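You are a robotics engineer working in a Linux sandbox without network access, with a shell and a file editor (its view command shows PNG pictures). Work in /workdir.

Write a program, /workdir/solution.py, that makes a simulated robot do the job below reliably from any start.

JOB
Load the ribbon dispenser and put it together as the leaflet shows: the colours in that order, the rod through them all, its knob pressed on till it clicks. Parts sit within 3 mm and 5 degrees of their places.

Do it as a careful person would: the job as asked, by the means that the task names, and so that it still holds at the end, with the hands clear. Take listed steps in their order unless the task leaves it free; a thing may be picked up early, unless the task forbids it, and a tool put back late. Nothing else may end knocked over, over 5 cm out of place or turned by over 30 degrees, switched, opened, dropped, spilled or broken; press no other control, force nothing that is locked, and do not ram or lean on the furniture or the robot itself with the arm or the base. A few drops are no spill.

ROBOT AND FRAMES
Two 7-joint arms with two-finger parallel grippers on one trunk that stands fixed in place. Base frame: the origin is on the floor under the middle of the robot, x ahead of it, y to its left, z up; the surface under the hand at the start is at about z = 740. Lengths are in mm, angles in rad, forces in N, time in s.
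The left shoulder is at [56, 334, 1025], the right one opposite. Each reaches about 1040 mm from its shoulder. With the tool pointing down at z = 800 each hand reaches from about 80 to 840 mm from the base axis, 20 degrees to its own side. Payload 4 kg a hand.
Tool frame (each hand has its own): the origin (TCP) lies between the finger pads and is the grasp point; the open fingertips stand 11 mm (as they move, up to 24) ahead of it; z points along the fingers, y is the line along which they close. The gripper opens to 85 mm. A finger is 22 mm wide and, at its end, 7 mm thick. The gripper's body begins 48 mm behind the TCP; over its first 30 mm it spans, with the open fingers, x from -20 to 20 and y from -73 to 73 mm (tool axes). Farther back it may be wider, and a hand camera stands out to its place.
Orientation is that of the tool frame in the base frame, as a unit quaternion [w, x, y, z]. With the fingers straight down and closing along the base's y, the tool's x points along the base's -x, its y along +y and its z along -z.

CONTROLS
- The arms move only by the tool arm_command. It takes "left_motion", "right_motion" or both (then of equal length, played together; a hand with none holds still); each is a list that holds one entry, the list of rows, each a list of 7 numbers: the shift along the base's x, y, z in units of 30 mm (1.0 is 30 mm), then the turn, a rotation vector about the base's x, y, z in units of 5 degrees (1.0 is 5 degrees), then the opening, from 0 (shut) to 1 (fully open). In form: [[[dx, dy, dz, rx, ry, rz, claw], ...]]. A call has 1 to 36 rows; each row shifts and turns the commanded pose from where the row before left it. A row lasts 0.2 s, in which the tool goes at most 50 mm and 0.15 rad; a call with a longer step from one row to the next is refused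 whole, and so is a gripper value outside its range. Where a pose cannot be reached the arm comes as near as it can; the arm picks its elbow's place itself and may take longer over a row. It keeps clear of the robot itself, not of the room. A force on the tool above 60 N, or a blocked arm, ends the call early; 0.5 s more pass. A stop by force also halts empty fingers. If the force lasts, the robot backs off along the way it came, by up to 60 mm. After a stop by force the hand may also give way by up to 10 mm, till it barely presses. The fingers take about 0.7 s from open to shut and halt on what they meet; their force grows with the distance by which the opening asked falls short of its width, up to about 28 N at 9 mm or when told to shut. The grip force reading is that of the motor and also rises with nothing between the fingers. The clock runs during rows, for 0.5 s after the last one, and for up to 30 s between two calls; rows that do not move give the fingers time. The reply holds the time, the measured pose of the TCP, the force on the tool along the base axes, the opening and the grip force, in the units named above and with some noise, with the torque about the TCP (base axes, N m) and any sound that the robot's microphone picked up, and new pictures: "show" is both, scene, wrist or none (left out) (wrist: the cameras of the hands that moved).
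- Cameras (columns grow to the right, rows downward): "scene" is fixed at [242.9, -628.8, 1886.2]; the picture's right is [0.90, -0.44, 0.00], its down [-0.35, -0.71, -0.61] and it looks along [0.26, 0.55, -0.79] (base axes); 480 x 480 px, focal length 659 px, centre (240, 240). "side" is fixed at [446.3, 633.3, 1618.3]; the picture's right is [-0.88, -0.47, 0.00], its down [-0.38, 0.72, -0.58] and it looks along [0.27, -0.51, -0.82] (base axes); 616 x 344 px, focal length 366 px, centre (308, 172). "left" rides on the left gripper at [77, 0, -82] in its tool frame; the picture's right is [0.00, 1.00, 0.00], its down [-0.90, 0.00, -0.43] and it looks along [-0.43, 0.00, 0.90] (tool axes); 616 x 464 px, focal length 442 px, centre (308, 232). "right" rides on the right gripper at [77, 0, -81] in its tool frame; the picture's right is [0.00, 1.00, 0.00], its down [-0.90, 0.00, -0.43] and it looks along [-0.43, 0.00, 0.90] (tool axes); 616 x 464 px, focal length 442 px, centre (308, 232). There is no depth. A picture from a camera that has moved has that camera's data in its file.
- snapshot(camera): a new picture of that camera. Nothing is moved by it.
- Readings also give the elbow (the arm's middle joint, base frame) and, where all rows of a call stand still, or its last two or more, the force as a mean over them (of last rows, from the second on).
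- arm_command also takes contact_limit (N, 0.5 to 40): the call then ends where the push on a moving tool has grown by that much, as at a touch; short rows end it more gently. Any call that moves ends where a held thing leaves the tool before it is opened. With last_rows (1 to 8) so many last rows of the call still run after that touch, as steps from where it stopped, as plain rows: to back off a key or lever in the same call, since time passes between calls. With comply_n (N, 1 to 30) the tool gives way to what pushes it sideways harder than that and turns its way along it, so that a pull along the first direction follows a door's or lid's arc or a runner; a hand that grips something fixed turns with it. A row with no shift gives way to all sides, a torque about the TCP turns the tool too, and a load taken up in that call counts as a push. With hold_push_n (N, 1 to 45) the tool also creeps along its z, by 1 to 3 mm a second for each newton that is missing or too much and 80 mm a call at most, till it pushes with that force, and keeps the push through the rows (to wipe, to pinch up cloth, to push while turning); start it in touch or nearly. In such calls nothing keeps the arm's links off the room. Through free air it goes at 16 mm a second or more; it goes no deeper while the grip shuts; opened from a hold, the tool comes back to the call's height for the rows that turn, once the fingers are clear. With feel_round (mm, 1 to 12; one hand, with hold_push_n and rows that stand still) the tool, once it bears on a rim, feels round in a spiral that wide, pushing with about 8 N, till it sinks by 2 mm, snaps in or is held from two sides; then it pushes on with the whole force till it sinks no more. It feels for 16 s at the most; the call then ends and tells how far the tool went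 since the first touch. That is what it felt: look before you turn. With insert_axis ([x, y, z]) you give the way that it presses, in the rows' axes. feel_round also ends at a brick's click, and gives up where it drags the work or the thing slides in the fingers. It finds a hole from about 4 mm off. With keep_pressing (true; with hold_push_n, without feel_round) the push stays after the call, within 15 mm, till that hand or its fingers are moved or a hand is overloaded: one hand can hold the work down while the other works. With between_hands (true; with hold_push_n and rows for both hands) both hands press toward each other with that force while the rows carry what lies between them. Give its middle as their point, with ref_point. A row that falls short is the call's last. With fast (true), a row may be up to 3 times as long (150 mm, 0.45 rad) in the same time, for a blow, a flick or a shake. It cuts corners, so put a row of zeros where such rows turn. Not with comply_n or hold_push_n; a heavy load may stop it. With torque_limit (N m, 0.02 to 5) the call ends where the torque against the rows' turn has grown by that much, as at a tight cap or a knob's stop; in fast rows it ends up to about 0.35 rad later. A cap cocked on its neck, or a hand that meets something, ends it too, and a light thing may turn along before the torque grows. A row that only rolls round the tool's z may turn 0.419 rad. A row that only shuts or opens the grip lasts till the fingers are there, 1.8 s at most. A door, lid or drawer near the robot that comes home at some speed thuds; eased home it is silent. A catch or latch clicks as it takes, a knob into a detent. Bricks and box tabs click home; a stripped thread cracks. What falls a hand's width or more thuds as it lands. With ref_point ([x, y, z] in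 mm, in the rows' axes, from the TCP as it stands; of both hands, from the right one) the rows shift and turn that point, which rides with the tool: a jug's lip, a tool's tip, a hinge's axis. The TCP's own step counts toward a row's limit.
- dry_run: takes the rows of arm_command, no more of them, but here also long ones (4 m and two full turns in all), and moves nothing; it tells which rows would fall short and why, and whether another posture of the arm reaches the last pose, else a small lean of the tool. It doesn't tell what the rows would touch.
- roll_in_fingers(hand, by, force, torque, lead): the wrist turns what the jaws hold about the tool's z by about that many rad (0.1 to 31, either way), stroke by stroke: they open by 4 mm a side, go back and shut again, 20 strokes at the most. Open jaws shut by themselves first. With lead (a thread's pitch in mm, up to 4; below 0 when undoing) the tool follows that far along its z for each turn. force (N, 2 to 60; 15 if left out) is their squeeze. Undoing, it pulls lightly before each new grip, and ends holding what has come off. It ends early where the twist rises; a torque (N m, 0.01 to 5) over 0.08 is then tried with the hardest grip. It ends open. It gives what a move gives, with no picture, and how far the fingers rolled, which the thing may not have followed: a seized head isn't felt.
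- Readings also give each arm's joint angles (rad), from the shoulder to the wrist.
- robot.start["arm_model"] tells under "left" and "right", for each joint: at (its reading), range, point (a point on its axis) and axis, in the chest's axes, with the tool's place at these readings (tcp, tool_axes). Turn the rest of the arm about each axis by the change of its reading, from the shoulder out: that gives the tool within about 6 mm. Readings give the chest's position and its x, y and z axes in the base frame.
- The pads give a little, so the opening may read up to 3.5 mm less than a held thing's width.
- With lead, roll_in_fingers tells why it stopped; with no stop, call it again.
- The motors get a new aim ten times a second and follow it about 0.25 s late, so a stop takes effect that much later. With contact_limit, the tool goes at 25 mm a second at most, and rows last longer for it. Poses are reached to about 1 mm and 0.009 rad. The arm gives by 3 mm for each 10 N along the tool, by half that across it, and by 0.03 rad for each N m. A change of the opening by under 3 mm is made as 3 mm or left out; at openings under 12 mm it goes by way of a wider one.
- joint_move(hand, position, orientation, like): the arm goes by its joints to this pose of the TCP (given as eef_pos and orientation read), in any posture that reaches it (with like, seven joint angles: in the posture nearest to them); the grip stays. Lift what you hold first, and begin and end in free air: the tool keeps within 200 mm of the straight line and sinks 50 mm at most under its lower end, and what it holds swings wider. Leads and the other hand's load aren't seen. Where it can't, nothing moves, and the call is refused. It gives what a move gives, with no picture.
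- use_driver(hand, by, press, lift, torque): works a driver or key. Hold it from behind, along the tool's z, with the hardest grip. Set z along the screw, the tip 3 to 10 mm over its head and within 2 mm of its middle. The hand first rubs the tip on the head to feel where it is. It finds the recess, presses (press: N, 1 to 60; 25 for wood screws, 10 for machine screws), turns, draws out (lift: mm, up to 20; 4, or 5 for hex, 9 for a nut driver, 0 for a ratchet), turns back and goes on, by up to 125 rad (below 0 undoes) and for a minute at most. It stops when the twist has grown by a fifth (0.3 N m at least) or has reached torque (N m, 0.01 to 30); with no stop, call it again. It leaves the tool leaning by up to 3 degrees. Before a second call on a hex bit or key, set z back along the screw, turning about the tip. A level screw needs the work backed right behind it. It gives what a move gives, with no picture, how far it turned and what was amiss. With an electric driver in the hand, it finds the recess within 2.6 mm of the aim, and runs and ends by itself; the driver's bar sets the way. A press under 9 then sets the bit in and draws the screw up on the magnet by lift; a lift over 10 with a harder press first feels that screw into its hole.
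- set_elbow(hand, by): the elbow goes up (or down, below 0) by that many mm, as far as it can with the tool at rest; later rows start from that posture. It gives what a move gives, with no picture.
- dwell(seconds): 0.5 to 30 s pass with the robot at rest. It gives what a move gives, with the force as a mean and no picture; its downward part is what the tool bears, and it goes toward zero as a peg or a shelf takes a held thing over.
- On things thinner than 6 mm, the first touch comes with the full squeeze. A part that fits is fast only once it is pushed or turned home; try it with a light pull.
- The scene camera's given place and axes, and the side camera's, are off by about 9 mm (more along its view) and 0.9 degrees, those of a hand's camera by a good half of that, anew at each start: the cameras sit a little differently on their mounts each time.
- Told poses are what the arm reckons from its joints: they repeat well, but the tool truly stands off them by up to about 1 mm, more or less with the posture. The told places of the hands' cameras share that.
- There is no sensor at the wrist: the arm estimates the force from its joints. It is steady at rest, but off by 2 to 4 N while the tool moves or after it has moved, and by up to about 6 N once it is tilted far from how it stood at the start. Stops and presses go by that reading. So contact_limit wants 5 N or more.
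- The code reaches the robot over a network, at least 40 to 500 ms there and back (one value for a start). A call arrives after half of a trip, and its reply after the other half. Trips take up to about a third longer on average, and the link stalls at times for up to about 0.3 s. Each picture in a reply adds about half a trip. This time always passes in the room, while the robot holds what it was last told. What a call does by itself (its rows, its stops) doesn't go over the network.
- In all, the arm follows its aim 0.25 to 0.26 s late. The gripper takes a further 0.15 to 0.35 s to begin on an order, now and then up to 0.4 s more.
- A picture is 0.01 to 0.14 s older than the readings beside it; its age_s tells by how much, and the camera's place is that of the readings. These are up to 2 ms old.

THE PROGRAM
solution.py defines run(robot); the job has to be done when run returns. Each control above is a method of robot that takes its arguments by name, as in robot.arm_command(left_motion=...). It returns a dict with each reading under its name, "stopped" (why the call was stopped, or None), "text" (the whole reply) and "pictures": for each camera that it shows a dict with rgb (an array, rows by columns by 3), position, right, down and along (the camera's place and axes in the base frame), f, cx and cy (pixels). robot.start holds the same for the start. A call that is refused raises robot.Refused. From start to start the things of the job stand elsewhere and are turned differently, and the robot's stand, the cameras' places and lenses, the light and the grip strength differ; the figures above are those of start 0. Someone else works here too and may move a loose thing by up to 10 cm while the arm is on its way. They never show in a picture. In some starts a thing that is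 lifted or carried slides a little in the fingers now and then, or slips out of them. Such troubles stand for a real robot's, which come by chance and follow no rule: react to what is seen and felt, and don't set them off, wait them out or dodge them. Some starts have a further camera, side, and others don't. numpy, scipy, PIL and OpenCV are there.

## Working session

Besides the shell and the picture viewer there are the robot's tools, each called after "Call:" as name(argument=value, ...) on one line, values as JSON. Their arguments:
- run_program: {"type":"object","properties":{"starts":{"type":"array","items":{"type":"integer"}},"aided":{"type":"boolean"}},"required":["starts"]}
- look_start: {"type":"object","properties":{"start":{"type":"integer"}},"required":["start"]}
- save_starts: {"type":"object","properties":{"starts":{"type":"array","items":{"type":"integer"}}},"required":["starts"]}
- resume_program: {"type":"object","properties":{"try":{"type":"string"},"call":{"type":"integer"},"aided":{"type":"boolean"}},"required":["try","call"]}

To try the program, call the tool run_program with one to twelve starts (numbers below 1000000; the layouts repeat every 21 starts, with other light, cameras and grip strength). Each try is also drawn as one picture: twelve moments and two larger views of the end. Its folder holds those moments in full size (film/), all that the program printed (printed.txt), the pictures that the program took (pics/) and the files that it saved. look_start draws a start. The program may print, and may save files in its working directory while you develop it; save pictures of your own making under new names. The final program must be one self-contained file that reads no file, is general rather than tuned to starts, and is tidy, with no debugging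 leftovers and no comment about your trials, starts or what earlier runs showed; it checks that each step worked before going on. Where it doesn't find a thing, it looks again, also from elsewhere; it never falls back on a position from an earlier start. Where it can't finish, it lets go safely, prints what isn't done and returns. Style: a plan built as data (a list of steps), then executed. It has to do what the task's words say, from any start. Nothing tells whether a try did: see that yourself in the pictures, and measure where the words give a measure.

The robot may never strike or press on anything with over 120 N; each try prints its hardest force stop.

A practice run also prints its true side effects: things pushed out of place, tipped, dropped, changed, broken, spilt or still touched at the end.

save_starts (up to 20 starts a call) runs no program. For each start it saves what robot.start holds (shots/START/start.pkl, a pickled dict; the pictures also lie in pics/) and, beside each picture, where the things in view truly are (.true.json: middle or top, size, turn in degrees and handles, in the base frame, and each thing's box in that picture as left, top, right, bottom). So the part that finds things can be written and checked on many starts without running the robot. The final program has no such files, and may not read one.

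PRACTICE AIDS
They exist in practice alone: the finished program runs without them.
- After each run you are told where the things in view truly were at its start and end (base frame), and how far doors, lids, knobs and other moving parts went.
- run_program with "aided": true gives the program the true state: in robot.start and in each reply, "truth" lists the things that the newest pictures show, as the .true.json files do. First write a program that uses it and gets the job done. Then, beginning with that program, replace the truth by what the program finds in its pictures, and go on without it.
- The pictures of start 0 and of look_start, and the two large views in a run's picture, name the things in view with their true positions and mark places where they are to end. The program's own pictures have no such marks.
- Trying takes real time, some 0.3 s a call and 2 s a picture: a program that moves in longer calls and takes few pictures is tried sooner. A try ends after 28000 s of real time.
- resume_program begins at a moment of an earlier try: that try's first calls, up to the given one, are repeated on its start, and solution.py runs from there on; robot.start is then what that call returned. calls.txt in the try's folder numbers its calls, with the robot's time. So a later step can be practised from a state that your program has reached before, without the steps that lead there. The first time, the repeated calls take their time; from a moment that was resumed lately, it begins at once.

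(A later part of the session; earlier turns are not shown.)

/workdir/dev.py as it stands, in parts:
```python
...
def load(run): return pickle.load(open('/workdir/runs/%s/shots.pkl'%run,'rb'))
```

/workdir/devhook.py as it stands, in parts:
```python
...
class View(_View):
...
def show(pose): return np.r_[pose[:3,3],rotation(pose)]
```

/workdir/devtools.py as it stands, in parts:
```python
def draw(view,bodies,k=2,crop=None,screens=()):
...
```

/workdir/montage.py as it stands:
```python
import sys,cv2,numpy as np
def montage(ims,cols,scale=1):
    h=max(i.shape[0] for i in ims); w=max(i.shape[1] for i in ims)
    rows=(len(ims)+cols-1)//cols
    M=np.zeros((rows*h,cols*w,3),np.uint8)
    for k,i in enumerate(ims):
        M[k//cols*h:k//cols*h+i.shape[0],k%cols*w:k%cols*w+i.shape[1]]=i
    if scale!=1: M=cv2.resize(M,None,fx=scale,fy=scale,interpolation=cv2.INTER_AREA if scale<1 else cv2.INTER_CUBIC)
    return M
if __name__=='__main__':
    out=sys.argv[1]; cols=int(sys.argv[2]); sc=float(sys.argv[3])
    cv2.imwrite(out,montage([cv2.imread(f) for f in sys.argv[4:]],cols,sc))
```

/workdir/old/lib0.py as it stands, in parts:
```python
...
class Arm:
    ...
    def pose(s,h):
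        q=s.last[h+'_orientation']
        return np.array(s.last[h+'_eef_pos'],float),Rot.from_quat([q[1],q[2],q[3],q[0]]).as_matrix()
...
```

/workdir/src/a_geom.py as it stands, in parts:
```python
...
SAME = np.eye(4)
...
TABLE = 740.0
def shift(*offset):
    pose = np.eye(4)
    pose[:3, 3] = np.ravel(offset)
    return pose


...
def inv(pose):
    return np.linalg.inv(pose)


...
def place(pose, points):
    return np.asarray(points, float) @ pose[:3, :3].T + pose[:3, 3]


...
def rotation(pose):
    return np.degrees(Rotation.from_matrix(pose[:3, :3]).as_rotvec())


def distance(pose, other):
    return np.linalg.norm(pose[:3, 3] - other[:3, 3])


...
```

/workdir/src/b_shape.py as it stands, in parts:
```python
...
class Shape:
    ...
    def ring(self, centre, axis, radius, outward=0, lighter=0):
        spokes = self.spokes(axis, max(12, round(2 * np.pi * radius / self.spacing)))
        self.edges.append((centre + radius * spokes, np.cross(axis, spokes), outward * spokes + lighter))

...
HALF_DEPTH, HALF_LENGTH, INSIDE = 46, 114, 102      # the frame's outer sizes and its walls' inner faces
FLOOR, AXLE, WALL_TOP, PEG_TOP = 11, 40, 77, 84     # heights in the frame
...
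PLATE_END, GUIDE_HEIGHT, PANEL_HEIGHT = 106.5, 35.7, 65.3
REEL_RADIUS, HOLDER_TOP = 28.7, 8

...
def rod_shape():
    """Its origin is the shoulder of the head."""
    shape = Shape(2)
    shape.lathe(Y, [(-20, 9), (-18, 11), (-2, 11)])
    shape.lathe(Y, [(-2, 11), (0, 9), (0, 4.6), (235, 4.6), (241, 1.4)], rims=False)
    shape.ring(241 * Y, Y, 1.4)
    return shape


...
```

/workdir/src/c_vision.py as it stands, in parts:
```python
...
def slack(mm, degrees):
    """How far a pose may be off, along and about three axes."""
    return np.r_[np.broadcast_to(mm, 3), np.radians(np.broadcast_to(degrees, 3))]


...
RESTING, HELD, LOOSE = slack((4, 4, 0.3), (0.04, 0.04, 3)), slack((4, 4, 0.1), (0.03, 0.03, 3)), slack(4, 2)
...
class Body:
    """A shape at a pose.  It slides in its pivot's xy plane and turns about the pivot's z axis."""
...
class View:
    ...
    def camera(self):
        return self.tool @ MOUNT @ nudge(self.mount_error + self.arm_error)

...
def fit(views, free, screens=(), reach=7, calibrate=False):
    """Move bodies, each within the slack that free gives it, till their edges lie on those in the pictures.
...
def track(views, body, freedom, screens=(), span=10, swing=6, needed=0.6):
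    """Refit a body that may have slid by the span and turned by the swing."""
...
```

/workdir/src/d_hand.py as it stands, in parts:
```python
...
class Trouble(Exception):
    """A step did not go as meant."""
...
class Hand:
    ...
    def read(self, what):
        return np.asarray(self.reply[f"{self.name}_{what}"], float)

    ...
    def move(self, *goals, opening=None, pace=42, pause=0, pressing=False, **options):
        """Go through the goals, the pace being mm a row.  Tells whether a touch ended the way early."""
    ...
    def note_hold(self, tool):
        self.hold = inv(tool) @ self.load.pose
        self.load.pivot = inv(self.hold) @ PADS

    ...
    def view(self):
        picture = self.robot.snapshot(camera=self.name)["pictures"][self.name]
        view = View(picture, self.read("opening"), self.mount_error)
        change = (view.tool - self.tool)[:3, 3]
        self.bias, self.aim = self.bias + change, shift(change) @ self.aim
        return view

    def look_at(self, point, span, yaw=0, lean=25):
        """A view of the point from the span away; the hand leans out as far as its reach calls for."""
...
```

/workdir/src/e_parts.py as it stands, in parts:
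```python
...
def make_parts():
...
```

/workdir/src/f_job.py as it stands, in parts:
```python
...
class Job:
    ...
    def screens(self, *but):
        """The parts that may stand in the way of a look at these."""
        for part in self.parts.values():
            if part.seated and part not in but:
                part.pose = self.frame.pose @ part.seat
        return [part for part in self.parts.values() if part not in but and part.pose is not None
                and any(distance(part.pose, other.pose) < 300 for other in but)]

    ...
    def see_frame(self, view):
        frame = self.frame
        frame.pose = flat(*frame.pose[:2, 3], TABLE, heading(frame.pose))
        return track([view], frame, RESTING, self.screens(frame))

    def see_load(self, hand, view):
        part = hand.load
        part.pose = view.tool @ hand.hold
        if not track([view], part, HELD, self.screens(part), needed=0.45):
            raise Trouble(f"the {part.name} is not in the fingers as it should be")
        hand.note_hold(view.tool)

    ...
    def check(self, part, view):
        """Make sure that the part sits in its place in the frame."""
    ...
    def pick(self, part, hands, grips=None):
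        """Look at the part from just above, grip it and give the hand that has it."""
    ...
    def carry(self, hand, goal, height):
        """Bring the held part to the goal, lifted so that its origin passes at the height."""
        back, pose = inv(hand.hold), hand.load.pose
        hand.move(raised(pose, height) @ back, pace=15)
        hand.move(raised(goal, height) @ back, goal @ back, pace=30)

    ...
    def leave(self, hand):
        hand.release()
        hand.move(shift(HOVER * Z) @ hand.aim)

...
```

```bash
cd /workdir; cat src/f_job.py src/g_plan.py; cat build.py devhook.py
```

```text
# ---------------------------------------------------------------- the job

STATIONS = [np.array((x, y)) for x in (650, 420) for y in (-480, -260, 50, 350, 560)]   # between them they show the table
HOVER = 70


class Job:
    def __init__(self, robot):
        self.left, self.right = self.hands = Hand(robot, "left"), Hand(robot, "right")
        self.parts = parts = make_parts()
        self.frame = parts["frame"]
        self.reels = [part for part in parts.values() if part.hue is not None]
        self.on_board = [parts[name] for name in ("rod", "knob", "guide", "lid")]
        panel = parts["panel"]
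        rack_load = [(self.reels[0].shape, stand) for stand in STANDS] + [(panel.shape, panel.home)]
        self.rack = Part(holder_shape(125, 109.6, rack_load), name="rack", rests=[SAME], width=27, opening=42,
                         grips=[aim((STANDS[1][0], 0, HOLDER_TOP + 2), 0, 0, 23.5)])
        self.board = Part(holder_shape(130, 140, [(part.shape, part.home) for part in self.on_board]),
                          name="board", rests=[SAME])
        self.bench = None

    # ---- looking

    def screens(self, *but):
        """The parts that may stand in the way of a look at these."""
        for part in self.parts.values():
            if part.seated and part not in but:
                part.pose = self.frame.pose @ part.seat
        return [part for part in self.parts.values() if part not in but and part.pose is not None
                and any(distance(part.pose, other.pose) < 300 for other in but)]

    def use(self, hand):
        """Give one hand the room to work."""
        for other in self.hands:
            if other is not hand and distance(other.tool, other.rest) > 20:
                other.travel(other.rest)
        return hand

    def hand_near(self, spot):
        return self.use(self.left if spot[1] > 0 else self.right)

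    def find(self, part, start, yaws, freedom):
        """Search for a thing, first around the start and then all over the table."""
        for spot in [start, *sorted(STATIONS, key=lambda station: np.linalg.norm(station - start))]:
            view = self.hand_near(spot).look_at((*spot, TABLE), 420)
            poses = [flat(*spot, TABLE) @ flat(*tile, yaw) @ rest for tile, yaw, rest in product(grid(140, 140), yaws, part.rests)]
            if fit_best([view], part, search(view, part.shape, poses, grid(70, 4), 4), freedom, needed=0.55):
                return view
        raise Trouble(f"the {part.name} is nowhere to be seen")

    def see_frame(self, view):
        frame = self.frame
        frame.pose = flat(*frame.pose[:2, 3], TABLE, heading(frame.pose))
        return track([view], frame, RESTING, self.screens(frame))

    def see_load(self, hand, view):
        part = hand.load
        part.pose = view.tool @ hand.hold
        if not track([view], part, HELD, self.screens(part), needed=0.45):
            raise Trouble(f"the {part.name} is not in the fingers as it should be")
        hand.note_hold(view.tool)

    def watch(self, hand):
        """Refit the frame and the part that is held near it."""
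        view = hand.view()
        self.see_load(hand, view)
        if not self.see_frame(view):
            raise Trouble("the frame is not where it was")

    def check(self, part, view):
        """Make sure that the part sits in its place in the frame."""
        part.seated = False
        if not self.see_frame(view):
            raise Trouble("the frame is not where it was")
        part.pose, part.pivot = self.frame.pose @ part.seat, SAME
        found = track([view], part, LOOSE, self.screens(part), span=4, swing=2, needed=0.5)
        error = inv(self.frame.pose @ part.seat) @ part.pose
        turned = rotation(error) * [1, not part.round, 1]
        if not found or np.linalg.norm(error[:3, 3]) > 2.6 or np.linalg.norm(turned) > 4:
            raise Trouble(f"the {part.name} does not sit in its place")
        part.seated = True

    # ---- handling

    def choose_grip(self, part, hands, grips):
        """The best hand, pose of the part and pose of the tool that are within reach."""
        spins = SPINS if part.round else [SAME]
        for spin, grip, hand in product(spins, grips, hands):
            tool = part.pose @ spin @ grip
            if hand.reaches(tool) and hand.reaches(shift(HOVER * Z) @ tool):
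                return hand, spin, grip
        raise Trouble(f"the {part.name} is out of reach")

    def pick(self, part, hands, grips=None):
        """Look at the part from just above, grip it and give the hand that has it."""
        for hand in hands:
            if hand.load is part:
                return hand
        part.seated = False
        hand, spin, grip = self.choose_grip(part, hands, grips or part.grips)
        self.use(hand).travel(shift(HOVER * Z) @ part.pose @ spin @ grip, opening=part.opening)
        if not track([hand.view()], part, RESTING, self.screens(part)):
            raise Trouble(f"the {part.name} is not where it was")
        goal = part.pose @ spin @ grip
        near = shift(35 * unit(Z - goal[:3, 1] * goal[2, 1])) @ goal
        hand.move(near)
        if hand.move(goal, pace=8, contact_limit=8):
            raise Trouble(f"the fingers ran into something at the {part.name}")
        part.pose = part.pose @ spin
        hand.take(part)
        return hand

    def carry(self, hand, goal, height):
        """Bring the held part to the goal, lifted so that its origin passes at the height."""
        back, pose = inv(hand.hold), hand.load.pose
        hand.move(raised(pose, height) @ back, pace=15)
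        hand.move(raised(goal, height) @ back, goal @ back, pace=30)

    def line_up(self, hand, goal):
        """Hold the part at a pose in the frame, going by the camera."""
        for _ in range(3):
            self.watch(hand)
            before = hand.aim
            hand.move(self.frame.pose @ goal @ inv(hand.hold), pace=10)
            if distance(before, hand.aim) < 2 and np.linalg.norm(rotation(inv(before) @ hand.aim)) < 1:
                return

    def put(self, hand, goal, pace=4):
        """Move the held part to the goal, or till it touches; gives what is left of the way."""
        hand.move(goal @ inv(hand.hold), pace=pace, contact_limit=7)
        return distance(hand.load.pose, goal)

    def ease_in(self, hand, goal, sways, short=2.5):
        """Lower the held part to the goal.  Where it catches, sway it under a light push till it drops in."""
        for size in (1.2, 2, 3):
            if self.put(hand, goal) < short:
                return
            pushed = shift(-1.6 * Z) @ hand.aim
            hand.move(pushed, *[sway @ pushed for sway in sways(size)], pushed, pace=0.6, pressing=True)
        if self.put(hand, goal) >= short:
            hand.move(shift(25 * Z) @ hand.aim)
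            raise Trouble(f"the {hand.load.name} caught on the way down")

    def leave(self, hand):
        hand.release()
        hand.move(shift(HOVER * Z) @ hand.aim)

    # ---- the steps

    def ready_hand(self, hand):
        hand.unwind()
        view = hand.look_at((450, 200 * hand.side, TABLE), 420)
        seat_camera(view)
        hand.mount_error = view.mount_error
        hand.travel(hand.rest)

    def survey(self):
        yaws = steps(42, 2)
        self.find(self.board, np.array((680, -270)), yaws, RESTING)
        self.board.shape = holder_shape(130, 140)
        view = self.find(self.rack, np.array((670, 350)), yaws, RESTING)
        self.rack.shape = holder_shape(125, 109.6)
        for part in [*self.on_board, self.parts["panel"]]:
            part.pose = (self.board if part in self.on_board else self.rack).pose @ shift(part.home)
        reels = [Body(self.reels[0].shape, self.rack.pose @ shift(stand)) for stand in STANDS]
        hues = np.nan_to_num([ribbon_hue(view, reel, reels) for reel in reels], nan=170)
        gaps = abs((hues - np.array([[reel.hue] for reel in self.reels]) + 180) % 360 - 180)
        for reel, stand in zip(self.reels, linear_sum_assignment(gaps ** 2)[1]):
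            reel.pose = reels[stand].pose
        self.find(self.frame, np.array((680, 50)), steps(60, 2), RESTING)
        rack_corners = place(self.rack.pose, [(125 * side, -110, 0) for side in SIDES])
        self.bench = flat(min(500, self.board.pose[0, 3] - 210), min(0, rack_corners[:, 1].min() - 145), TABLE)

    def fetch_frame(self):
        hand = self.pick(self.frame, self.hands)
        self.carry(hand, shift(8 * Z) @ self.bench, TABLE + 30)
        self.put(hand, shift(-3 * Z) @ self.bench)
        self.leave(hand)
        self.use(self.left)
        if not self.see_frame(self.left.look_at(place(self.bench, 40 * Z), 260)) or distance(self.frame.pose, self.bench) > 10:
            raise Trouble("the frame is not on the mat")

    def load_reel(self, reel):
        hand = self.pick(reel, [self.left])
        above = shift(52 * Z) @ reel.seat
        self.carry(hand, self.frame.pose @ above, TABLE + PEG_TOP + REEL_RADIUS + 8)
        self.line_up(hand, above)
        along = self.frame.pose[:3, 1]
        self.ease_in(hand, self.frame.pose @ shift(Z) @ reel.seat, lambda size: [shift(side * size * along) for side in SIDES])
        self.leave(hand)
        self.check(reel, hand.view())

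    def thread_rod(self):
        rod = self.parts["rod"]
        hand = self.pick(rod, [self.right])
        out = 252
        start = self.frame.pose @ shift(-out * Y) @ rod.seat
        self.carry(hand, shift(rod.pose[0, 3] - start[0, 3], 0, 8) @ start, TABLE + 48)
        self.carry(hand, start, TABLE + 48)
        self.line_up(hand, shift(-out * Y) @ rod.seat)
        for out in (215, 150, 90, 35, 0):
            before = self.frame.pose
            left = self.put(hand, before @ shift(-out * Y) @ rod.seat, pace=5)
            self.watch(hand)
            if left > 3 or distance(before, self.frame.pose) > 3:
                raise Trouble("the rod caught on its way through")
        self.leave(hand)
        self.check(rod, hand.look_at(place(self.frame.pose, (0, 0, AXLE)), 300))

    def finish(self):
        for hand in self.hands:
            hand.travel(hand.rest)


# ---------------------------------------------------------------- the plan

def make_plan(job):
    """What to do, in order: a name, the method that does and checks it, and its arguments."""
    return [
        ("ready the right hand", job.ready_hand, job.right),
        ("ready the left hand", job.ready_hand, job.left),
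        ("find the parts", job.survey),
        ("stand the frame on the mat", job.fetch_frame),
        *[(f"load the {reel.name}", job.load_reel, reel) for reel in job.reels],
        ("thread the rod", job.thread_rod),
        ("take the hands clear", job.finish),
    ]


def run(robot):
    job = Job(robot)
    for name, action, *arguments in make_plan(job):
        action(*arguments)
"""build.py [final] | [dev] [resume RUN STEP] [stop STEP]"""
import sys,glob,pickle,zlib,base64
a=sys.argv[1:]
s=''.join(open(f).read() for f in sorted(glob.glob('/workdir/src/*.py')))
if 'final' not in a:
    s+=open('/workdir/devhook.py').read()
    if 'resume' in a:
        run,step=a[a.index('resume')+1:][:2]
        st=[v for k,v in pickle.load(open('/workdir/runs/%s/dev.pkl'%run,'rb'))['states'].items() if step in k][0]
        s+='RESUME=%r\n'%base64.b64encode(zlib.compress(pickle.dumps(st))).decode(); print('resume',run,'call',st[1],st[0])
    if 'stop' in a: s+='STOP=%r\n'%a[a.index('stop')+1]
    if 'extra' in a: s+=open('/workdir/'+a[a.index('extra')+1]).read()
compile(s,'solution.py','exec'); open('/workdir/solution.py','w').write(s); print(len(s.split('\n')),'lines')


# ================= development hook (not part of the final program)
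import time as _t, pickle as _p, traceback as _tb, zlib as _z, base64 as _b
np.set_printoptions(suppress=True,linewidth=220,precision=2)
_LOG=[]; _N=dict(calls=0,pics=0,clock=0); _PICS=[]
def log(*a): _LOG.append(' '.join(str(x) for x in a))
class _Rec:
    def __init__(s,r): s.r=r; s.start=r.start; s.Refused=r.Refused
    def __getattr__(s,n):
        f=getattr(s.r,n)
        def call(**k):
            r=f(**k); _N['calls']+=1
            if n=='snapshot':
                _N['pics']+=1
                if r.get('truth'): _N['truth']=r['truth']
                return r
            _N['clock']=r.get('clock',0)
            extra=[l for l in r['text'].split('\n') if not l.startswith(('left','right','chest','clock')) and l.strip()]
            for h in ('left','right'):
                if h+'_motion' in k or k.get('hand')==h:
                    rows=np.array(k[h+'_motion'][0]) if h+'_motion' in k else np.zeros((0,7))
                    log('    c%d t%.0f %s n%d d%s r%s'%(_N['calls'],_N['clock'],h[0],len(rows),(rows[:,:3].sum(0)*30).round(1),(rows[:,3:6].sum(0)*5).round(1)),'@',r[h+'_eef_pos'],'F',r[h+'_wrist_force'],'T',r[h+'_torque'],'o',r[h+'_opening'],{a:b for a,b in k.items() if not a.endswith('motion') and a not in ('show','like','orientation','position','hand')} or '',[e[:150] for e in extra] or '')
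            return r
        return call
_fit_best=fit_best
def fit_best(views,body,guesses,freedom,screens=(),needed=0.6):
    old=body.pose; ok=_fit_best(views,body,guesses,freedom,screens,needed)
    d=inv(old)@body.pose if old is not None and body.pose is not None else SAME
    log('  fit p%d'%_N['pics'],getattr(body,'name','?'),'OK' if ok else 'FAIL','m%.2f n%d'%(body.match,body.seen),show(body.pose) if body.pose is not None else None,'moved',show(d))
    for v in views:
        if body.pose is not None: v.drawn=[b for b in getattr(v,'drawn',[]) if b[0] is not body]+[(body,body.pose,[Body(s.shape,s.pose) for s in screens])]
    return ok
_view=Hand.view; _last=[]
def _flush():
    for n,v,rec in _last:
        im=v.raw[...,::-1].copy()
        for b,pose,scr in getattr(v,'drawn',[]):
            t=Trace(v,Body(b.shape,pose),[Body(b.shape,pose),*scr,v.fingers()],3)
            if len(t.points):
                gap,w,_,_=t.pull(v,pose,0.8)
                for p,g,ww in zip(t.start.round().astype(int),gap,w): im[p[1],p[0]]=(255,255,0) if abs(g)<1.2 and ww>0 else (255,0,255)
        cv2.imwrite('f%03d.jpg'%n,im,[cv2.IMWRITE_JPEG_QUALITY,95])
        _PICS.append((n,rec,v.opening,v.mount_error,[(getattr(b,'name','?'),pose) for b,pose,_ in getattr(v,'drawn',[])]))
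    _last.clear()
_View=View
class View(_View):
    def __init__(s,picture,*a): _View.__init__(s,picture,*a); s.raw=np.asarray(picture['rgb']); s.rec={k:x for k,x in picture.items() if k!='rgb'}
def _v(self):
    _flush(); v=_view(self); log('  view p%d'%_N['pics'],self.name[0],'bias',self.bias,'off aim',np.r_[(v.tool-self.aim)[:3,3],rotation(v.tool@inv(self.aim))]); _last.append((_N['pics'],v,v.rec)); return v
Hand.view=_v
def _state(job):
    parts={n:{k:v for k,v in p.__dict__.items() if k in ('pose','pivot','seated')} for n,p in {**job.parts,'rack':job.rack,'board':job.board}.items()}
    hands=[({k:v for k,v in h.__dict__.items() if k in ('aim','claw','bias','mount_error','hold')},h.load and h.load.name) for h in job.hands]
    return dict(parts=parts,hands=hands,job={k:v for k,v in job.__dict__.items() if isinstance(v,(np.ndarray,float,int))})
def _restore(job,st):
    allp={**job.parts,'rack':job.rack,'board':job.board}
    for n,d in st['parts'].items(): allp[n].__dict__.update(d)
    for h,(d,l) in zip(job.hands,st['hands']): h.__dict__.update(d); h.load=allp[l] if l else None
    job.__dict__.update(st['job']); job.rack.shape=holder_shape(125,109.6); job.board.shape=holder_shape(130,140)
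_make_plan=make_plan; _STATES={}; RESUME=None; STOP=None
def make_plan(job):
    plan=_make_plan(job)
    if RESUME:
        name,calls,st=_p.loads(_z.decompress(_b.b64decode(RESUME))); _restore(job,st); _N['calls']=calls
        plan=plan[[s[0] for s in plan].index(name):]
    if STOP: plan=plan[:[STOP in s[0] for s in plan].index(True)+1]
    def wrap(name,f):
        def g(*a):
            log('== %s (call %d, t%.0f)'%(name,_N['calls'],_N['clock'])); _STATES.setdefault(name,(name,_N['calls'],_state(job)))
            try: return f(*a)
            except Trouble as e:
                log('!! TROUBLE',e); print('[p%d c%d] %s: %s'%(_N['pics'],_N['calls'],name,e)); raise
        return g
    return [(s[0],wrap(s[0],s[1]),*s[2:]) for s in plan]
_run=run
def run(robot):
    t=_t.time()
    try: _run(_Rec(robot))
    except Exception as e: log(_tb.format_exc()); print('EXC',repr(e)[:200])
    finally:
        _flush(); open('log.txt','w').write('\n'.join(_LOG)); _p.dump(dict(states=_STATES,pics=_PICS),open('dev.pkl','wb'))
        print('calls %d pics %d clock %.0f real %.0f'%(_N['calls'],_N['pics'],_N['clock'],_t.time()-t))
def show(pose): return np.r_[pose[:3,3],rotation(pose)]
```

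```bash
cd /workdir; sed -n '/== thread/,$p' runs/010_start1/log.txt | cut -c1-260 | head -60; ls runs/010_start1 | head -60
```

```text
== thread the rod (call 117, t221)
    c118 t225 l n15 d[-69.9 439.6 158.7] r[  0.5  -0.3 -90.3] @ [428.5, 349.1, 1019.8] F [-0.2, 0.3, 0.8] T [0.03, 0.11, -0.07] o 70.4  
    c119 t230 r n20 d[ 226.8 -108.2 -175.8] r[ 22.3  22.3 -90. ] @ [657.2, -458.0, 844.5] F [0.7, -1.6, 1.0] T [0.12, 0.07, 0.05] o 37.5  
  view p28 r bias [-0.32  0.01 -0.33] off aim [ 0.45  0.18  0.68  0.25 -0.14  0.05]
  fit p28 rod OK m0.97 n324 [ 655.67 -435.94  763.69    0.02    0.      0.01] moved [-1.17 -0.17  0.27  0.    0.    0.03]
    c121 t232 r n1 d[ -0.8  -0.2 -34. ] r[ 0. -0.  0.] @ [655.6, -458.9, 809.9] F [0.0, -0.9, -0.8] T [0.14, -0.19, 0.05] o 37.5  
    c122 t234 r n5 d[ -0.  -0. -35.] r[-0. -0.  0.] @ [656.1, -458.4, 774.9] F [0.7, -1.8, -0.5] T [0.16, 0.06, 0.25] o 37.5 {'contact_limit': 8} 
    c123 t236 r n1 d[0. 0. 0.] r[-0.  0.  0.] @ [656.1, -458.5, 774.9] F [0.8, -1.8, -0.4] T [0.16, 0.1, 0.25] o 21.6  
    c124 t237 r n2 d[ 0.1 -0.1 24.4] r[ 0.1 -0.1 -0. ] @ [656.2, -458.4, 799.0] F [1.5, -1.6, -2.1] T [0.33, 0.14, -0.01] o 21.6  
    c125 t238 r n4 d[ 0.  63.9 -0.6] r[-0.  -0.   0.1] @ [656.6, -394.2, 798.6] F [0.6, -2.4, -0.9] T [0.26, -0.06, 0.03] o 21.6  
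    c126 t239 r n1 d[0.5 0.4 0.6] r[ 0.   0.  -0.1] @ [656.5, -394.3, 799.6] F [0.7, -2.5, -1.2] T [0.34, -0.03, -0.02] o 21.6  
    c127 t241 r n7 d[-155.7   -0.4   -8.6] r[-0.  -0.   0.1] @ [501.2, -394.8, 790.9] F [-0.9, 0.4, 0.9] T [-0.12, -0.26, 0.04] o 21.6  
  view p29 r bias [-0.33  0.08  0.41] off aim [ 0.33 -0.23  0.25  0.03 -0.03  0.01]
  fit p29 rod OK m0.70 n263 [ 500.55 -371.4   779.36   -0.71   -0.06    0.24] moved [-0.17  0.77 -1.08 -0.76  0.    0.11]
  fit p29 frame FAIL m0.42 n62 [499.62  -5.99 740.     0.     0.     0.12] moved [-0.  0.  0.  0.  0. -0.]
!! TROUBLE the frame is not where it was
Traceback (most recent call last):
  File "solution.py", line 1047, in run
    try: _run(_Rec(robot))
         ~~~~^^^^^^^^^^^^^
  File "solution.py", line 968, in run
    action(*arguments)
    ~~~~~~^^^^^^^^^^^^
  File "solution.py", line 1039, in g
    try: return f(*a)
                ~^^^^
  File "solution.py", line 935, in thread_rod
    self.line_up(hand, shift(-out * Y) @ rod.seat)
    ~~~~~~~~~~~~^^^^^^^^^^^^^^^^^^^^^^^^^^^^^^^^^^
  File "solution.py", line 857, in line_up
    self.watch(hand)
    ~~~~~~~~~~^^^^^^
  File "solution.py", line 803, in watch
    raise Trouble("the frame is not where it was")
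<run_path>.Trouble: the frame is not where it was
calls.txt
dev.pkl
f001.jpg
f002.jpg
f003.jpg
f004.jpg
f005.jpg
f006.jpg
f007.jpg
f008.jpg
f009.jpg
f010.jpg
f011.jpg
f012.jpg
f013.jpg
f014.jpg
f015.jpg
f016.jpg
f017.jpg
f018.jpg
f019.jpg
f020.jpg
f021.jpg
f022.jpg
f023.jpg
f024.jpg
f025.jpg
f026.jpg
f027.jpg
f028.jpg
f029.jpg
film
film.png
log.txt
pics
printed.txt
solution.py
```

```bash
cd /workdir; mkdir -p v; python montage.py v/a.png 2 1 runs/010_start1/f026.jpg runs/010_start1/f027.jpg runs/010_start1/f028.jpg runs/010_start1/f029.jpg; cat dev.py devtools.py
```

```text
import pickle,sys,json,time,glob
import numpy as np
np.set_printoptions(suppress=True,linewidth=200,precision=2)
for f in sorted(glob.glob('/workdir/src/*.py')): exec(compile(open(f).read(),f,'exec'))
from montage import montage
exec(open('/workdir/devtools.py').read())
def load(run): return pickle.load(open('/workdir/runs/%s/shots.pkl'%run,'rb'))
def draw(view,bodies,k=2,crop=None,screens=()):
    im=cv2.resize(view.image[...,::-1].astype('uint8'),None,fx=k,fy=k,interpolation=cv2.INTER_CUBIC)
    for b in bodies:
        t=Trace(view,b,list(bodies)+list(screens)+[view.fingers()],3)
        if not len(t.points): continue
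        gap,w,_,_=t.pull(view,b.pose,0.8)
        for p,g,ww in zip(t.start,gap,w):
            cv2.circle(im,tuple((((p+.5)*k-.5)*16).astype(int).tolist()),14,(255,255,0) if abs(g)<1.2 and ww>0 else (255,0,255),-1,cv2.LINE_AA,4)
    if crop is not None: im=im[int(crop[1]*k):int(crop[3]*k),int(crop[0]*k):int(crop[2]*k)]
    return im
def show(pose): return np.r_[pose[:3,3],rotation(pose)]
```

View /workdir/v/a.png

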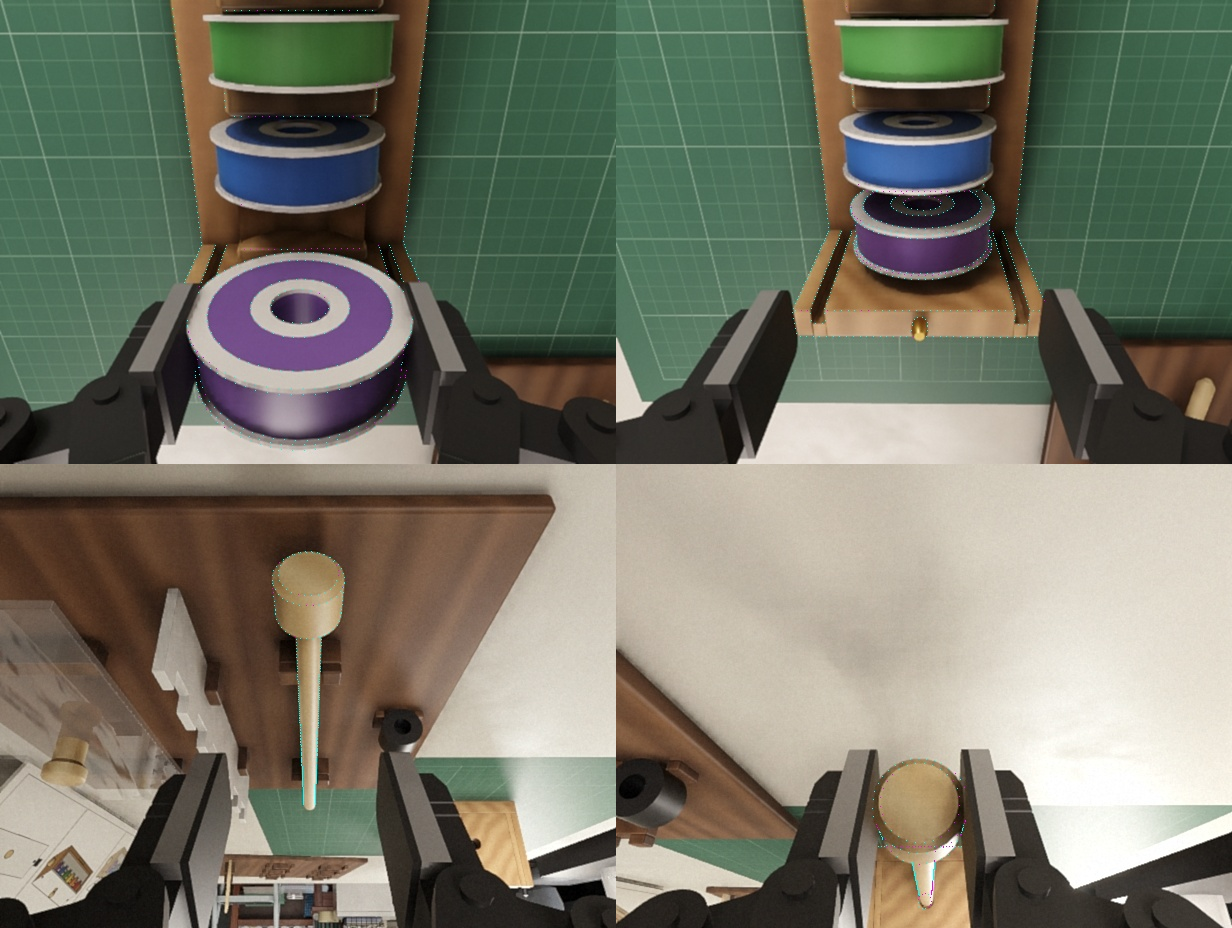

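```bash
cd /workdir; python - <<'E'
s=open('src/f_job.py').read()
a=s.index('    def thread_rod'); b=s.index('    def finish')
s=s[:a]+'''    def sight_rod(self):
        """Refit the frame and the rod's tip together, from two places of the left camera."""
        rod, frame = self.right.load, self.frame
        wall = place(frame.pose, (0, -HALF_LENGTH, AXLE))
        views = [self.left.look_at(wall, 270, 0, lean) for lean in (56, 4)]
        if not self.see_frame(views[0]):
            raise Trouble("the frame is not where it was")
        seen = Body(frame.shape, frame.pose)
        fit(views, {seen: LOOSE}, self.screens(frame))
        rod.pivot = shift(ROD_LENGTH * Y)
        if not track(views, rod, slack(4, (1, 0.01, 0.5)), [seen], span=6, swing=0):
            raise Trouble("the rod is not in the fingers as it should be")
        rod.pose = frame.pose @ inv(seen.pose) @ rod.pose
        self.right.note_hold(self.right.tool)

    def thread_rod(self):
        rod = self.parts["rod"]
        hand = self.pick(rod, [self.right])
        outside = shift(-(ROD_LENGTH + 22) * Y) @ rod.seat
        start = self.frame.pose @ outside
        self.carry(hand, shift(rod.pose[0, 3] - start[0, 3], 0, 16) @ start, TABLE + 56)
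        self.see_load(hand, hand.view())
        self.carry(hand, start, TABLE + 56)
        for _ in range(3):
            self.sight_rod()
            if np.linalg.norm(rotation(inv(self.frame.pose) @ rod.pose)[[0, 2]]) < 0.5:
                break
            hand.move(self.frame.pose @ outside @ inv(hand.hold), pace=10)
        tip = shift(ROD_LENGTH * Y)
        self.left.look_at(place(self.frame.pose, (0, -40, AXLE)), 300, 90)
        for out in (ROD_LENGTH + 4, 215, 120, 30, -1):
            before = self.frame.pose
            way = (before @ shift(-out * Y) @ rod.seat @ tip - rod.pose @ tip)[:3, 3]
            caught = hand.move(shift(way) @ hand.aim, pace=5, contact_limit=10)
            if not self.see_frame(self.left.view()) or caught or distance(before, self.frame.pose) > 5:
                raise Trouble("the rod caught on its way through")
        self.leave(hand)
        self.check(rod, self.left.view())

'''+s[b:]
open('src/f_job.py','w').write(s)
s=open('src/b_shape.py').read()
s=s.replace("REEL_RADIUS, HOLDER_TOP = 28.7, 8","REEL_RADIUS, ROD_LENGTH, HOLDER_TOP = 28.7, 241, 8")
s=s.replace("(235, 4.6), (241, 1.4)]","(ROD_LENGTH - 6, 4.6), (ROD_LENGTH, 1.4)]").replace("shape.ring(241 * Y","shape.ring(ROD_LENGTH * Y")
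open('src/b_shape.py','w').write(s)
E
python build.py resume 010_start1 thread; sed -n 112,120p runs/010_start1/calls.txt | cut -c1-150
```

```text
resume 010_start1 call 117 thread the rod
1076 lines
112 213.5 s arm_command
113 217.0 s arm_command
114 218.4 s arm_command
115 219.6 s arm_command
116 220.7 s arm_command
117 220.8 s snapshot
118 225.1 s arm_command
119 230.4 s arm_command
120 230.5 s snapshot
```

Call:
resume_program(try="010_start1", call=117)

```text
start 1: the program ran to its end; ended at 257 s after 21 calls; force stops 0; side effects: ribbon rod is still touched; picture: runs/011_start1/film.png
truly, at the start (base frame, mm): dispenser frame middle [695.0, -12.0, 782.0], turned -124.0 degrees; ribbon reel middle [717.0, 301.0, 777.0], turned 170.0 degrees; ribbon reel middle [615.0, 253.0, 777.0], turned 170.0 degrees; ribbon reel middle [706.0, 237.0, 777.0], turned 170.0 degrees; ribbon reel middle [638.0, 381.0, 777.0], turned 170.0 degrees; ribbon reel middle [729.0, 365.0, 777.0], turned 170.0 degrees; ribbon reel middle [627.0, 317.0, 777.0], turned 170.0 degrees; back panel middle [799.0, 286.0, 781.0], turned -100.0 degrees; notched guide middle [705.0, -325.0, 766.0], turned -90.0 degrees; reel rod middle [656.0, -325.0, 764.0], turned 0.0 degrees; dispenser lid middle [788.0, -325.0, 773.0], turned -90.0 degrees; end knob middle [605.0, -325.0, 759.0], turned 180.0 degrees; rod board middle [710.0, -325.0, 752.0], turned -90.0 degrees; reel rack middle [700.0, 304.0, 752.0], turned -100.0 degrees
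truly, at the end (base frame, mm): dispenser frame middle [499.0, -7.0, 782.0], turned -90.0 degrees; ribbon reel middle [498.0, 78.0, 781.0], turned -179.0 degrees; ribbon reel middle [498.0, 45.0, 781.0], turned 1.0 degrees; ribbon reel middle [499.0, 10.0, 781.0], turned -180.0 degrees; ribbon reel middle [499.0, -24.0, 781.0], turned -180.0 degrees; ribbon reel middle [498.0, -58.0, 781.0], turned 0.0 degrees; ribbon reel middle [499.0, -91.0, 781.0], turned -180.0 degrees; back panel middle [799.0, 286.0, 781.0], turned -100.0 degrees; notched guide middle [705.0, -325.0, 766.0], turned -90.0 degrees; reel rod middle [501.0, -277.0, 794.0], turned 1.0 degrees; dispenser lid middle [788.0, -325.0, 773.0], turned -90.0 degrees; end knob middle [606.0, -325.0, 759.0], turned 0.0 degrees; rod board middle [710.0, -325.0, 752.0], turned -90.0 degrees
EXC Refused('row 24 steps farther than a row can; nothing moved')
calls 137 pics 6 clock 256 real 49
```

```bash
cd /workdir; cut -c1-220 runs/011_start1/log.txt | head -50; python montage.py v/a.png 2 1 runs/011_start1/f003.jpg runs/011_start1/f004.jpg
```

```text
== thread the rod (call 117, t0)
    c118 t225 l n15 d[-69.9 439.6 158.7] r[  0.5  -0.3 -90.3] @ [428.6, 349.8, 1020.3] F [0.1, -1.0, 0.4] T [0.27, 0.09, -0.14] o 70.4  
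    c119 t230 r n20 d[ 226.8 -108.2 -175.8] r[ 22.3  22.3 -90. ] @ [657.8, -458.5, 844.5] F [0.0, -2.1, -0.7] T [0.31, -0.09, -0.07] o 37.5  
  view p1 r bias [-0.06  0.37 -0.03] off aim [ 0.8  -0.32  0.68  0.14 -0.13 -0.03]
  fit p1 rod OK m0.98 n324 [ 655.77 -435.64  763.86    0.02    0.      0.03] moved [-1.07  0.12  0.45  0.    0.    0.05]
    c121 t232 r n1 d[ -1.2  -0.3 -34.1] r[ 0.  -0.   0.1] @ [655.8, -458.8, 809.9] F [0.3, -1.3, -1.8] T [0.22, -0.14, 0.06] o 37.5  
    c122 t234 r n5 d[ -0.  -0. -35.] r[-0. -0.  0.] @ [655.9, -458.6, 774.4] F [0.3, -1.0, -0.7] T [0.05, -0.09, 0.13] o 37.5 {'contact_limit': 8} 
    c123 t235 r n1 d[0. 0. 0.] r[ 0. -0. -0.] @ [655.9, -458.9, 775.0] F [0.7, -1.3, -0.9] T [0.2, -0.1, 0.08] o 21.6  
    c124 t236 r n3 d[ 0.1 -0.4 32.4] r[ 0.1 -0.1 -0.1] @ [655.4, -458.7, 808.1] F [0.3, -1.3, -1.2] T [0.19, -0.11, -0.18] o 21.6  
    c125 t237 r n3 d[ 0.  52.6 -0.7] r[ 0.  -0.   0.1] @ [656.3, -406.1, 806.9] F [-1.2, -2.1, -0.9] T [0.21, -0.35, -0.13] o 21.6  
  view p2 r bias [0.1  0.04 0.12] off aim [ 0.37  0.16  0.33 -0.07 -0.05 -0.09]
  fit p2 rod OK m0.61 n254 [ 656.46 -382.94  794.76   -1.7    -0.07    0.03] moved [ 0.13  0.25 -1.12 -1.65  0.   -0.01]
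    c127 t239 r n1 d[0.4 0.2 1.6] r[-0.1 -0.  -0.1] @ [656.1, -406.2, 807.9] F [-1.1, -1.8, -1.0] T [0.18, -0.3, -0.17] o 21.6  
    c128 t241 r n7 d[-156.    -0.4  -17.3] r[1.7 0.  0.1] @ [500.1, -406.3, 791.2] F [-1.2, -0.2, -0.5] T [0.07, -0.23, -0.06] o 21.6  
    c129 t246 l n14 d[ -61.5 -470.  -128.1] r[ -0. -56.   0.] @ [367.7, -121.9, 891.5] F [-1.0, 0.2, 0.4] T [0.21, -0.08, -0.04] o 85.1  
  view p3 l bias [ 0.44  0.73 -0.33] off aim [ 0.15 -0.8  -0.51  0.36 -0.16  0.11]
    c131 t248 l n10 d[139.6   0.4  60.5] r[ 0. 52. -0.] @ [507.2, -121.0, 951.9] F [0.1, 0.2, -1.4] T [0.12, 0.01, -0.03] o 85.1  
  view p4 l bias [ 0.45  0.63 -0.05] off aim [ 0.07 -0.27 -0.6   0.34 -0.06 -0.01]
  fit p4 frame OK m0.77 n499 [500.61  -6.72 740.18  -0.03  -0.01   0.2 ] moved [ 0.99 -0.74  0.18 -0.03 -0.01  0.08]
  fit p4 rod OK m0.72 n373 [ 499.1  -377.97  770.52    1.65    0.06    0.83] moved [-0.95  4.8  -9.27  1.59  0.    0.44]
    c133 t250 r n2 d[ 1.4 -4.5 14.1] r[-2.  -0.3 -0.4] @ [501.8, -410.3, 805.4] F [0.5, -0.7, -2.7] T [0.23, -0.02, -0.03] o 21.6  
    c134 t253 l n10 d[-137.9   -0.6  -59.8] r[  0. -52.  -0.] @ [369.1, -121.7, 892.6] F [-1.8, 2.1, 0.4] T [0.06, -0.09, -0.18] o 85.1  
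  view p5 l bias [ 0.6   0.34 -0.39] off aim [-0.15 -0.37 -0.07  0.26 -0.24  0.11]
    c136 t256 l n10 d[138.9   0.3  60.6] r[ 0. 52.  0.] @ [508.3, -121.7, 953.0] F [-0.8, 0.1, -1.1] T [0.11, 0.02, 0.08] o 85.1  
  view p6 l bias [ 0.49  0.59 -0.02] off aim [ 0.17 -0.66 -0.29  0.2  -0.28 -0.22]
  fit p6 frame OK m0.71 n502 [500.79  -7.04 740.14   0.01  -0.01   0.33] moved [ 0.18 -0.31  0.14  0.01 -0.01  0.13]
  fit p6 rod OK m0.73 n347 [ 500.91 -387.    783.47   -0.19    0.22    0.43] moved [-0.95 -4.01  2.6  -0.18  0.    0.05]
Traceback (most recent call last):
  File "solution.py", line 1069, in run
    try: _run(_Rec(robot))
         ~~~~^^^^^^^^^^^^^
  File "solution.py", line 990, in run
    action(*arguments)
    ~~~~~~^^^^^^^^^^^^
  File "solution.py", line 1061, in g
    try: return f(*a)
                ~^^^^
  File "solution.py", line 957, in thread_rod
    self.left.look_at(place(self.frame.pose, (0, -40, AXLE)), 300, 90)
    ~~~~~~~~~~~~~~~~~^^^^^^^^^^^^^^^^^^^^^^^^^^^^^^^^^^^^^^^^^^^^^^^^^
  File "solution.py", line 683, in look_at
    self.travel(raised(next(filter(self.reaches, poses), poses[-1]), CLEAR), opening=85)
    ~~~~~~~~~~~^^^^^^^^^^^^^^^^^^^^^^^^^^^^^^^^^^^^^^^^^^^^^^^^^^^^^^^^^^^^^^^^^^^^^^^^^
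  File "solution.py", line 646, in travel
    self.move(raised(self.aim, height), raised(goal, height), goal, **options)
    ~~~~~~~~~^^^^^^^^^^^^^^^^^^^^^^^^^^^^^^^^^^^^^^^^^^^^^^^^^^^^^^^^^^^^^^^^^
  File "solution.py", line 625, in move
    self.reply = self.robot.arm_command(**motion, show="none", **options)
                 ~~~~~~~~~~~~~~~~~~~~~~^^^^^^^^^^^^^^^^^^^^^^^^^^^^^^^^^^
  File "solution.py", line 1003, in call
```

View /workdir/v/a.png

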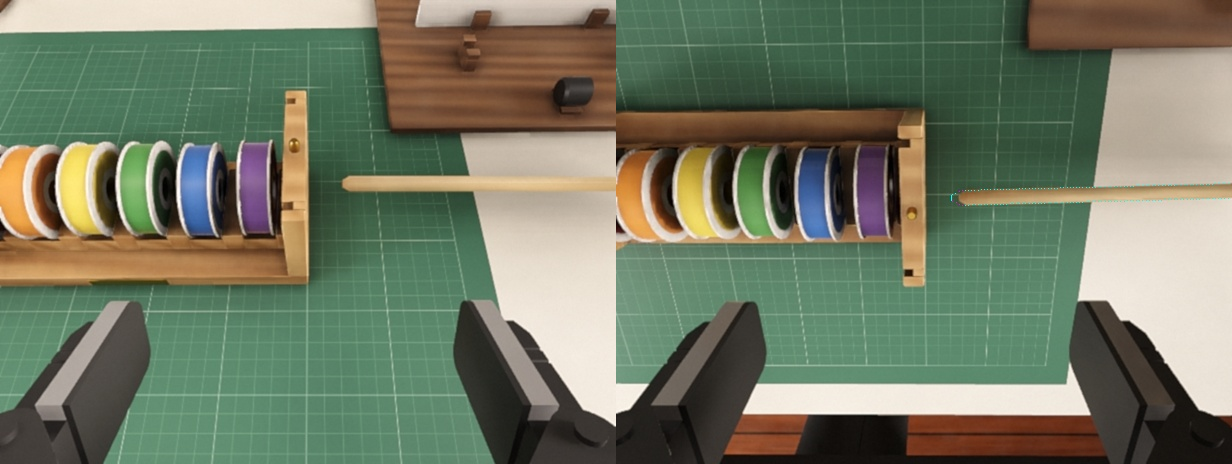

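```bash
cd /workdir; ls runs/011_start1/pics | head -20; cat >> dev.py <<'E'
def views_of(run):
    d=pickle.load(open('/workdir/runs/%s/dev.pkl'%run,'rb')); files=sorted(f for f in glob.glob('/workdir/runs/%s/pics/*.png'%run) if not f.split('/')[-1].startswith('000'))
    files=files[len(files)-max(p[0] for p in d['pics']):]
    out={}
    class L(dict):
        def __missing__(s,n):
            _,rec,op,me,drawn=[p for p in d['pics'] if p[0]==n][0]
            v=View({**rec,'rgb':cv2.imread(files[n-1])[...,::-1]},op,me); v.drawn=dict(drawn); s[n]=v; return v
    r=L(); r.states=d['states']; return r
def st_parts(V,step):
    st=[v for k,v in V.states.items() if step in k][0][2]; P=make_parts()
    for n,p in P.items(): p.__dict__.update(st['parts'][n])
    return P
E
cat > t2.py <<'E'
from dev import *
V=views_of('011_start1'); P=st_parts(V,'thread')
fr=P['frame']; rod=P['rod']; reels=[p for p in P.values() if p.hue is not None]
vs=[V[5],V[6]]
print(show(V[5].mount_error.reshape(1,6)[0] is None and SAME or SAME),V[5].mount_error)
seen=Body(fr.shape,V[6].drawn['frame']); fit(vs,{seen:LOOSE},reels); print(show(seen.pose),seen.match)
for v in vs:
    s=Body(fr.shape,seen.pose); fit([v],{s:RESTING},reels); print(show(s.pose),s.match)
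rod.pose=shift(501,-387.5,794); 
ims=[draw(v,[rod],2,(250,80,616,300)) for v in vs]
fit(vs,{rod:LOOSE}); print(show(rod.pose),rod.match)
rod.pose=V[6].drawn['rod']
ims2=[draw(v,[rod],2,(250,80,616,300)) for v in vs]
cv2.imwrite('v/a.png',np.vstack([np.hstack(ims),np.hstack(ims2)]))
E
python t2.py
```

```text
144_left.json
144_left.png
148_right.json
148_right.png
154_right.json
154_right.png
159_left.json
159_left.png
161_left.json
161_left.png
164_left.json
164_left.png
166_left.json
166_left.png
[0. 0. 0. 0. 0. 0.] [ 3.23  2.39 -3.78 -0.   -0.01  0.  ]Traceback (most recent call last):
  File "/workdir/t2.py", line 6, in <module>
    seen=Body(fr.shape,V[6].drawn['frame']); fit(vs,{seen:LOOSE},reels); print(show(seen.pose),seen.match)
                       ~~~~~~~~~~^^^^^^^^^
KeyError: 'frame'
```

View /workdir/v/a.png

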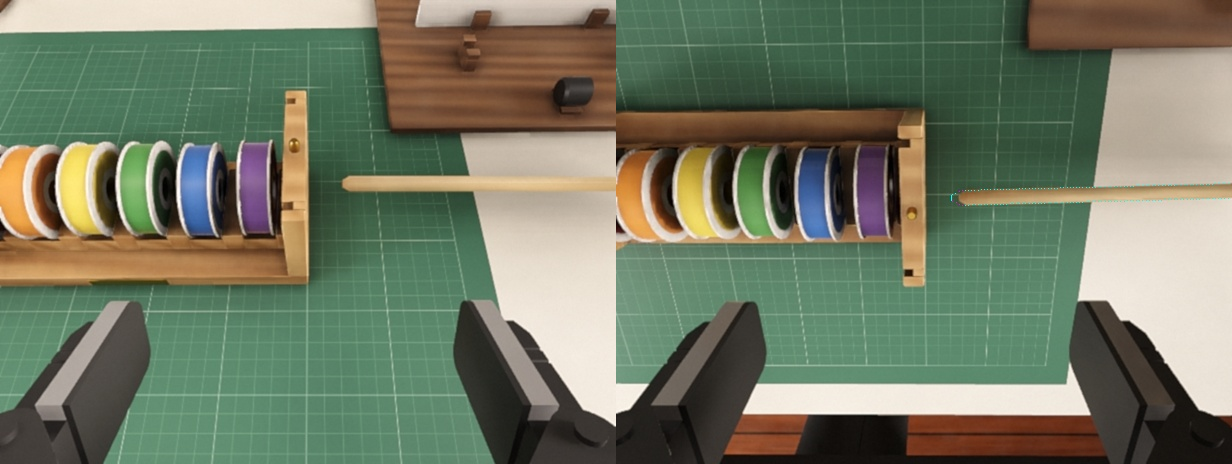

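```bash
cd /workdir; sed -i "s/V\[6\].drawn\['frame'\]/V[5].drawn['frame']/" t2.py; python t2.py
```

```text
[0. 0. 0. 0. 0. 0.] [ 3.23  2.39 -3.78 -0.   -0.01  0.  ]Traceback (most recent call last):
  File "/workdir/t2.py", line 6, in <module>
    seen=Body(fr.shape,V[5].drawn['frame']); fit(vs,{seen:LOOSE},reels); print(show(seen.pose),seen.match)
                       ~~~~~~~~~~^^^^^^^^^
KeyError: 'frame'
```

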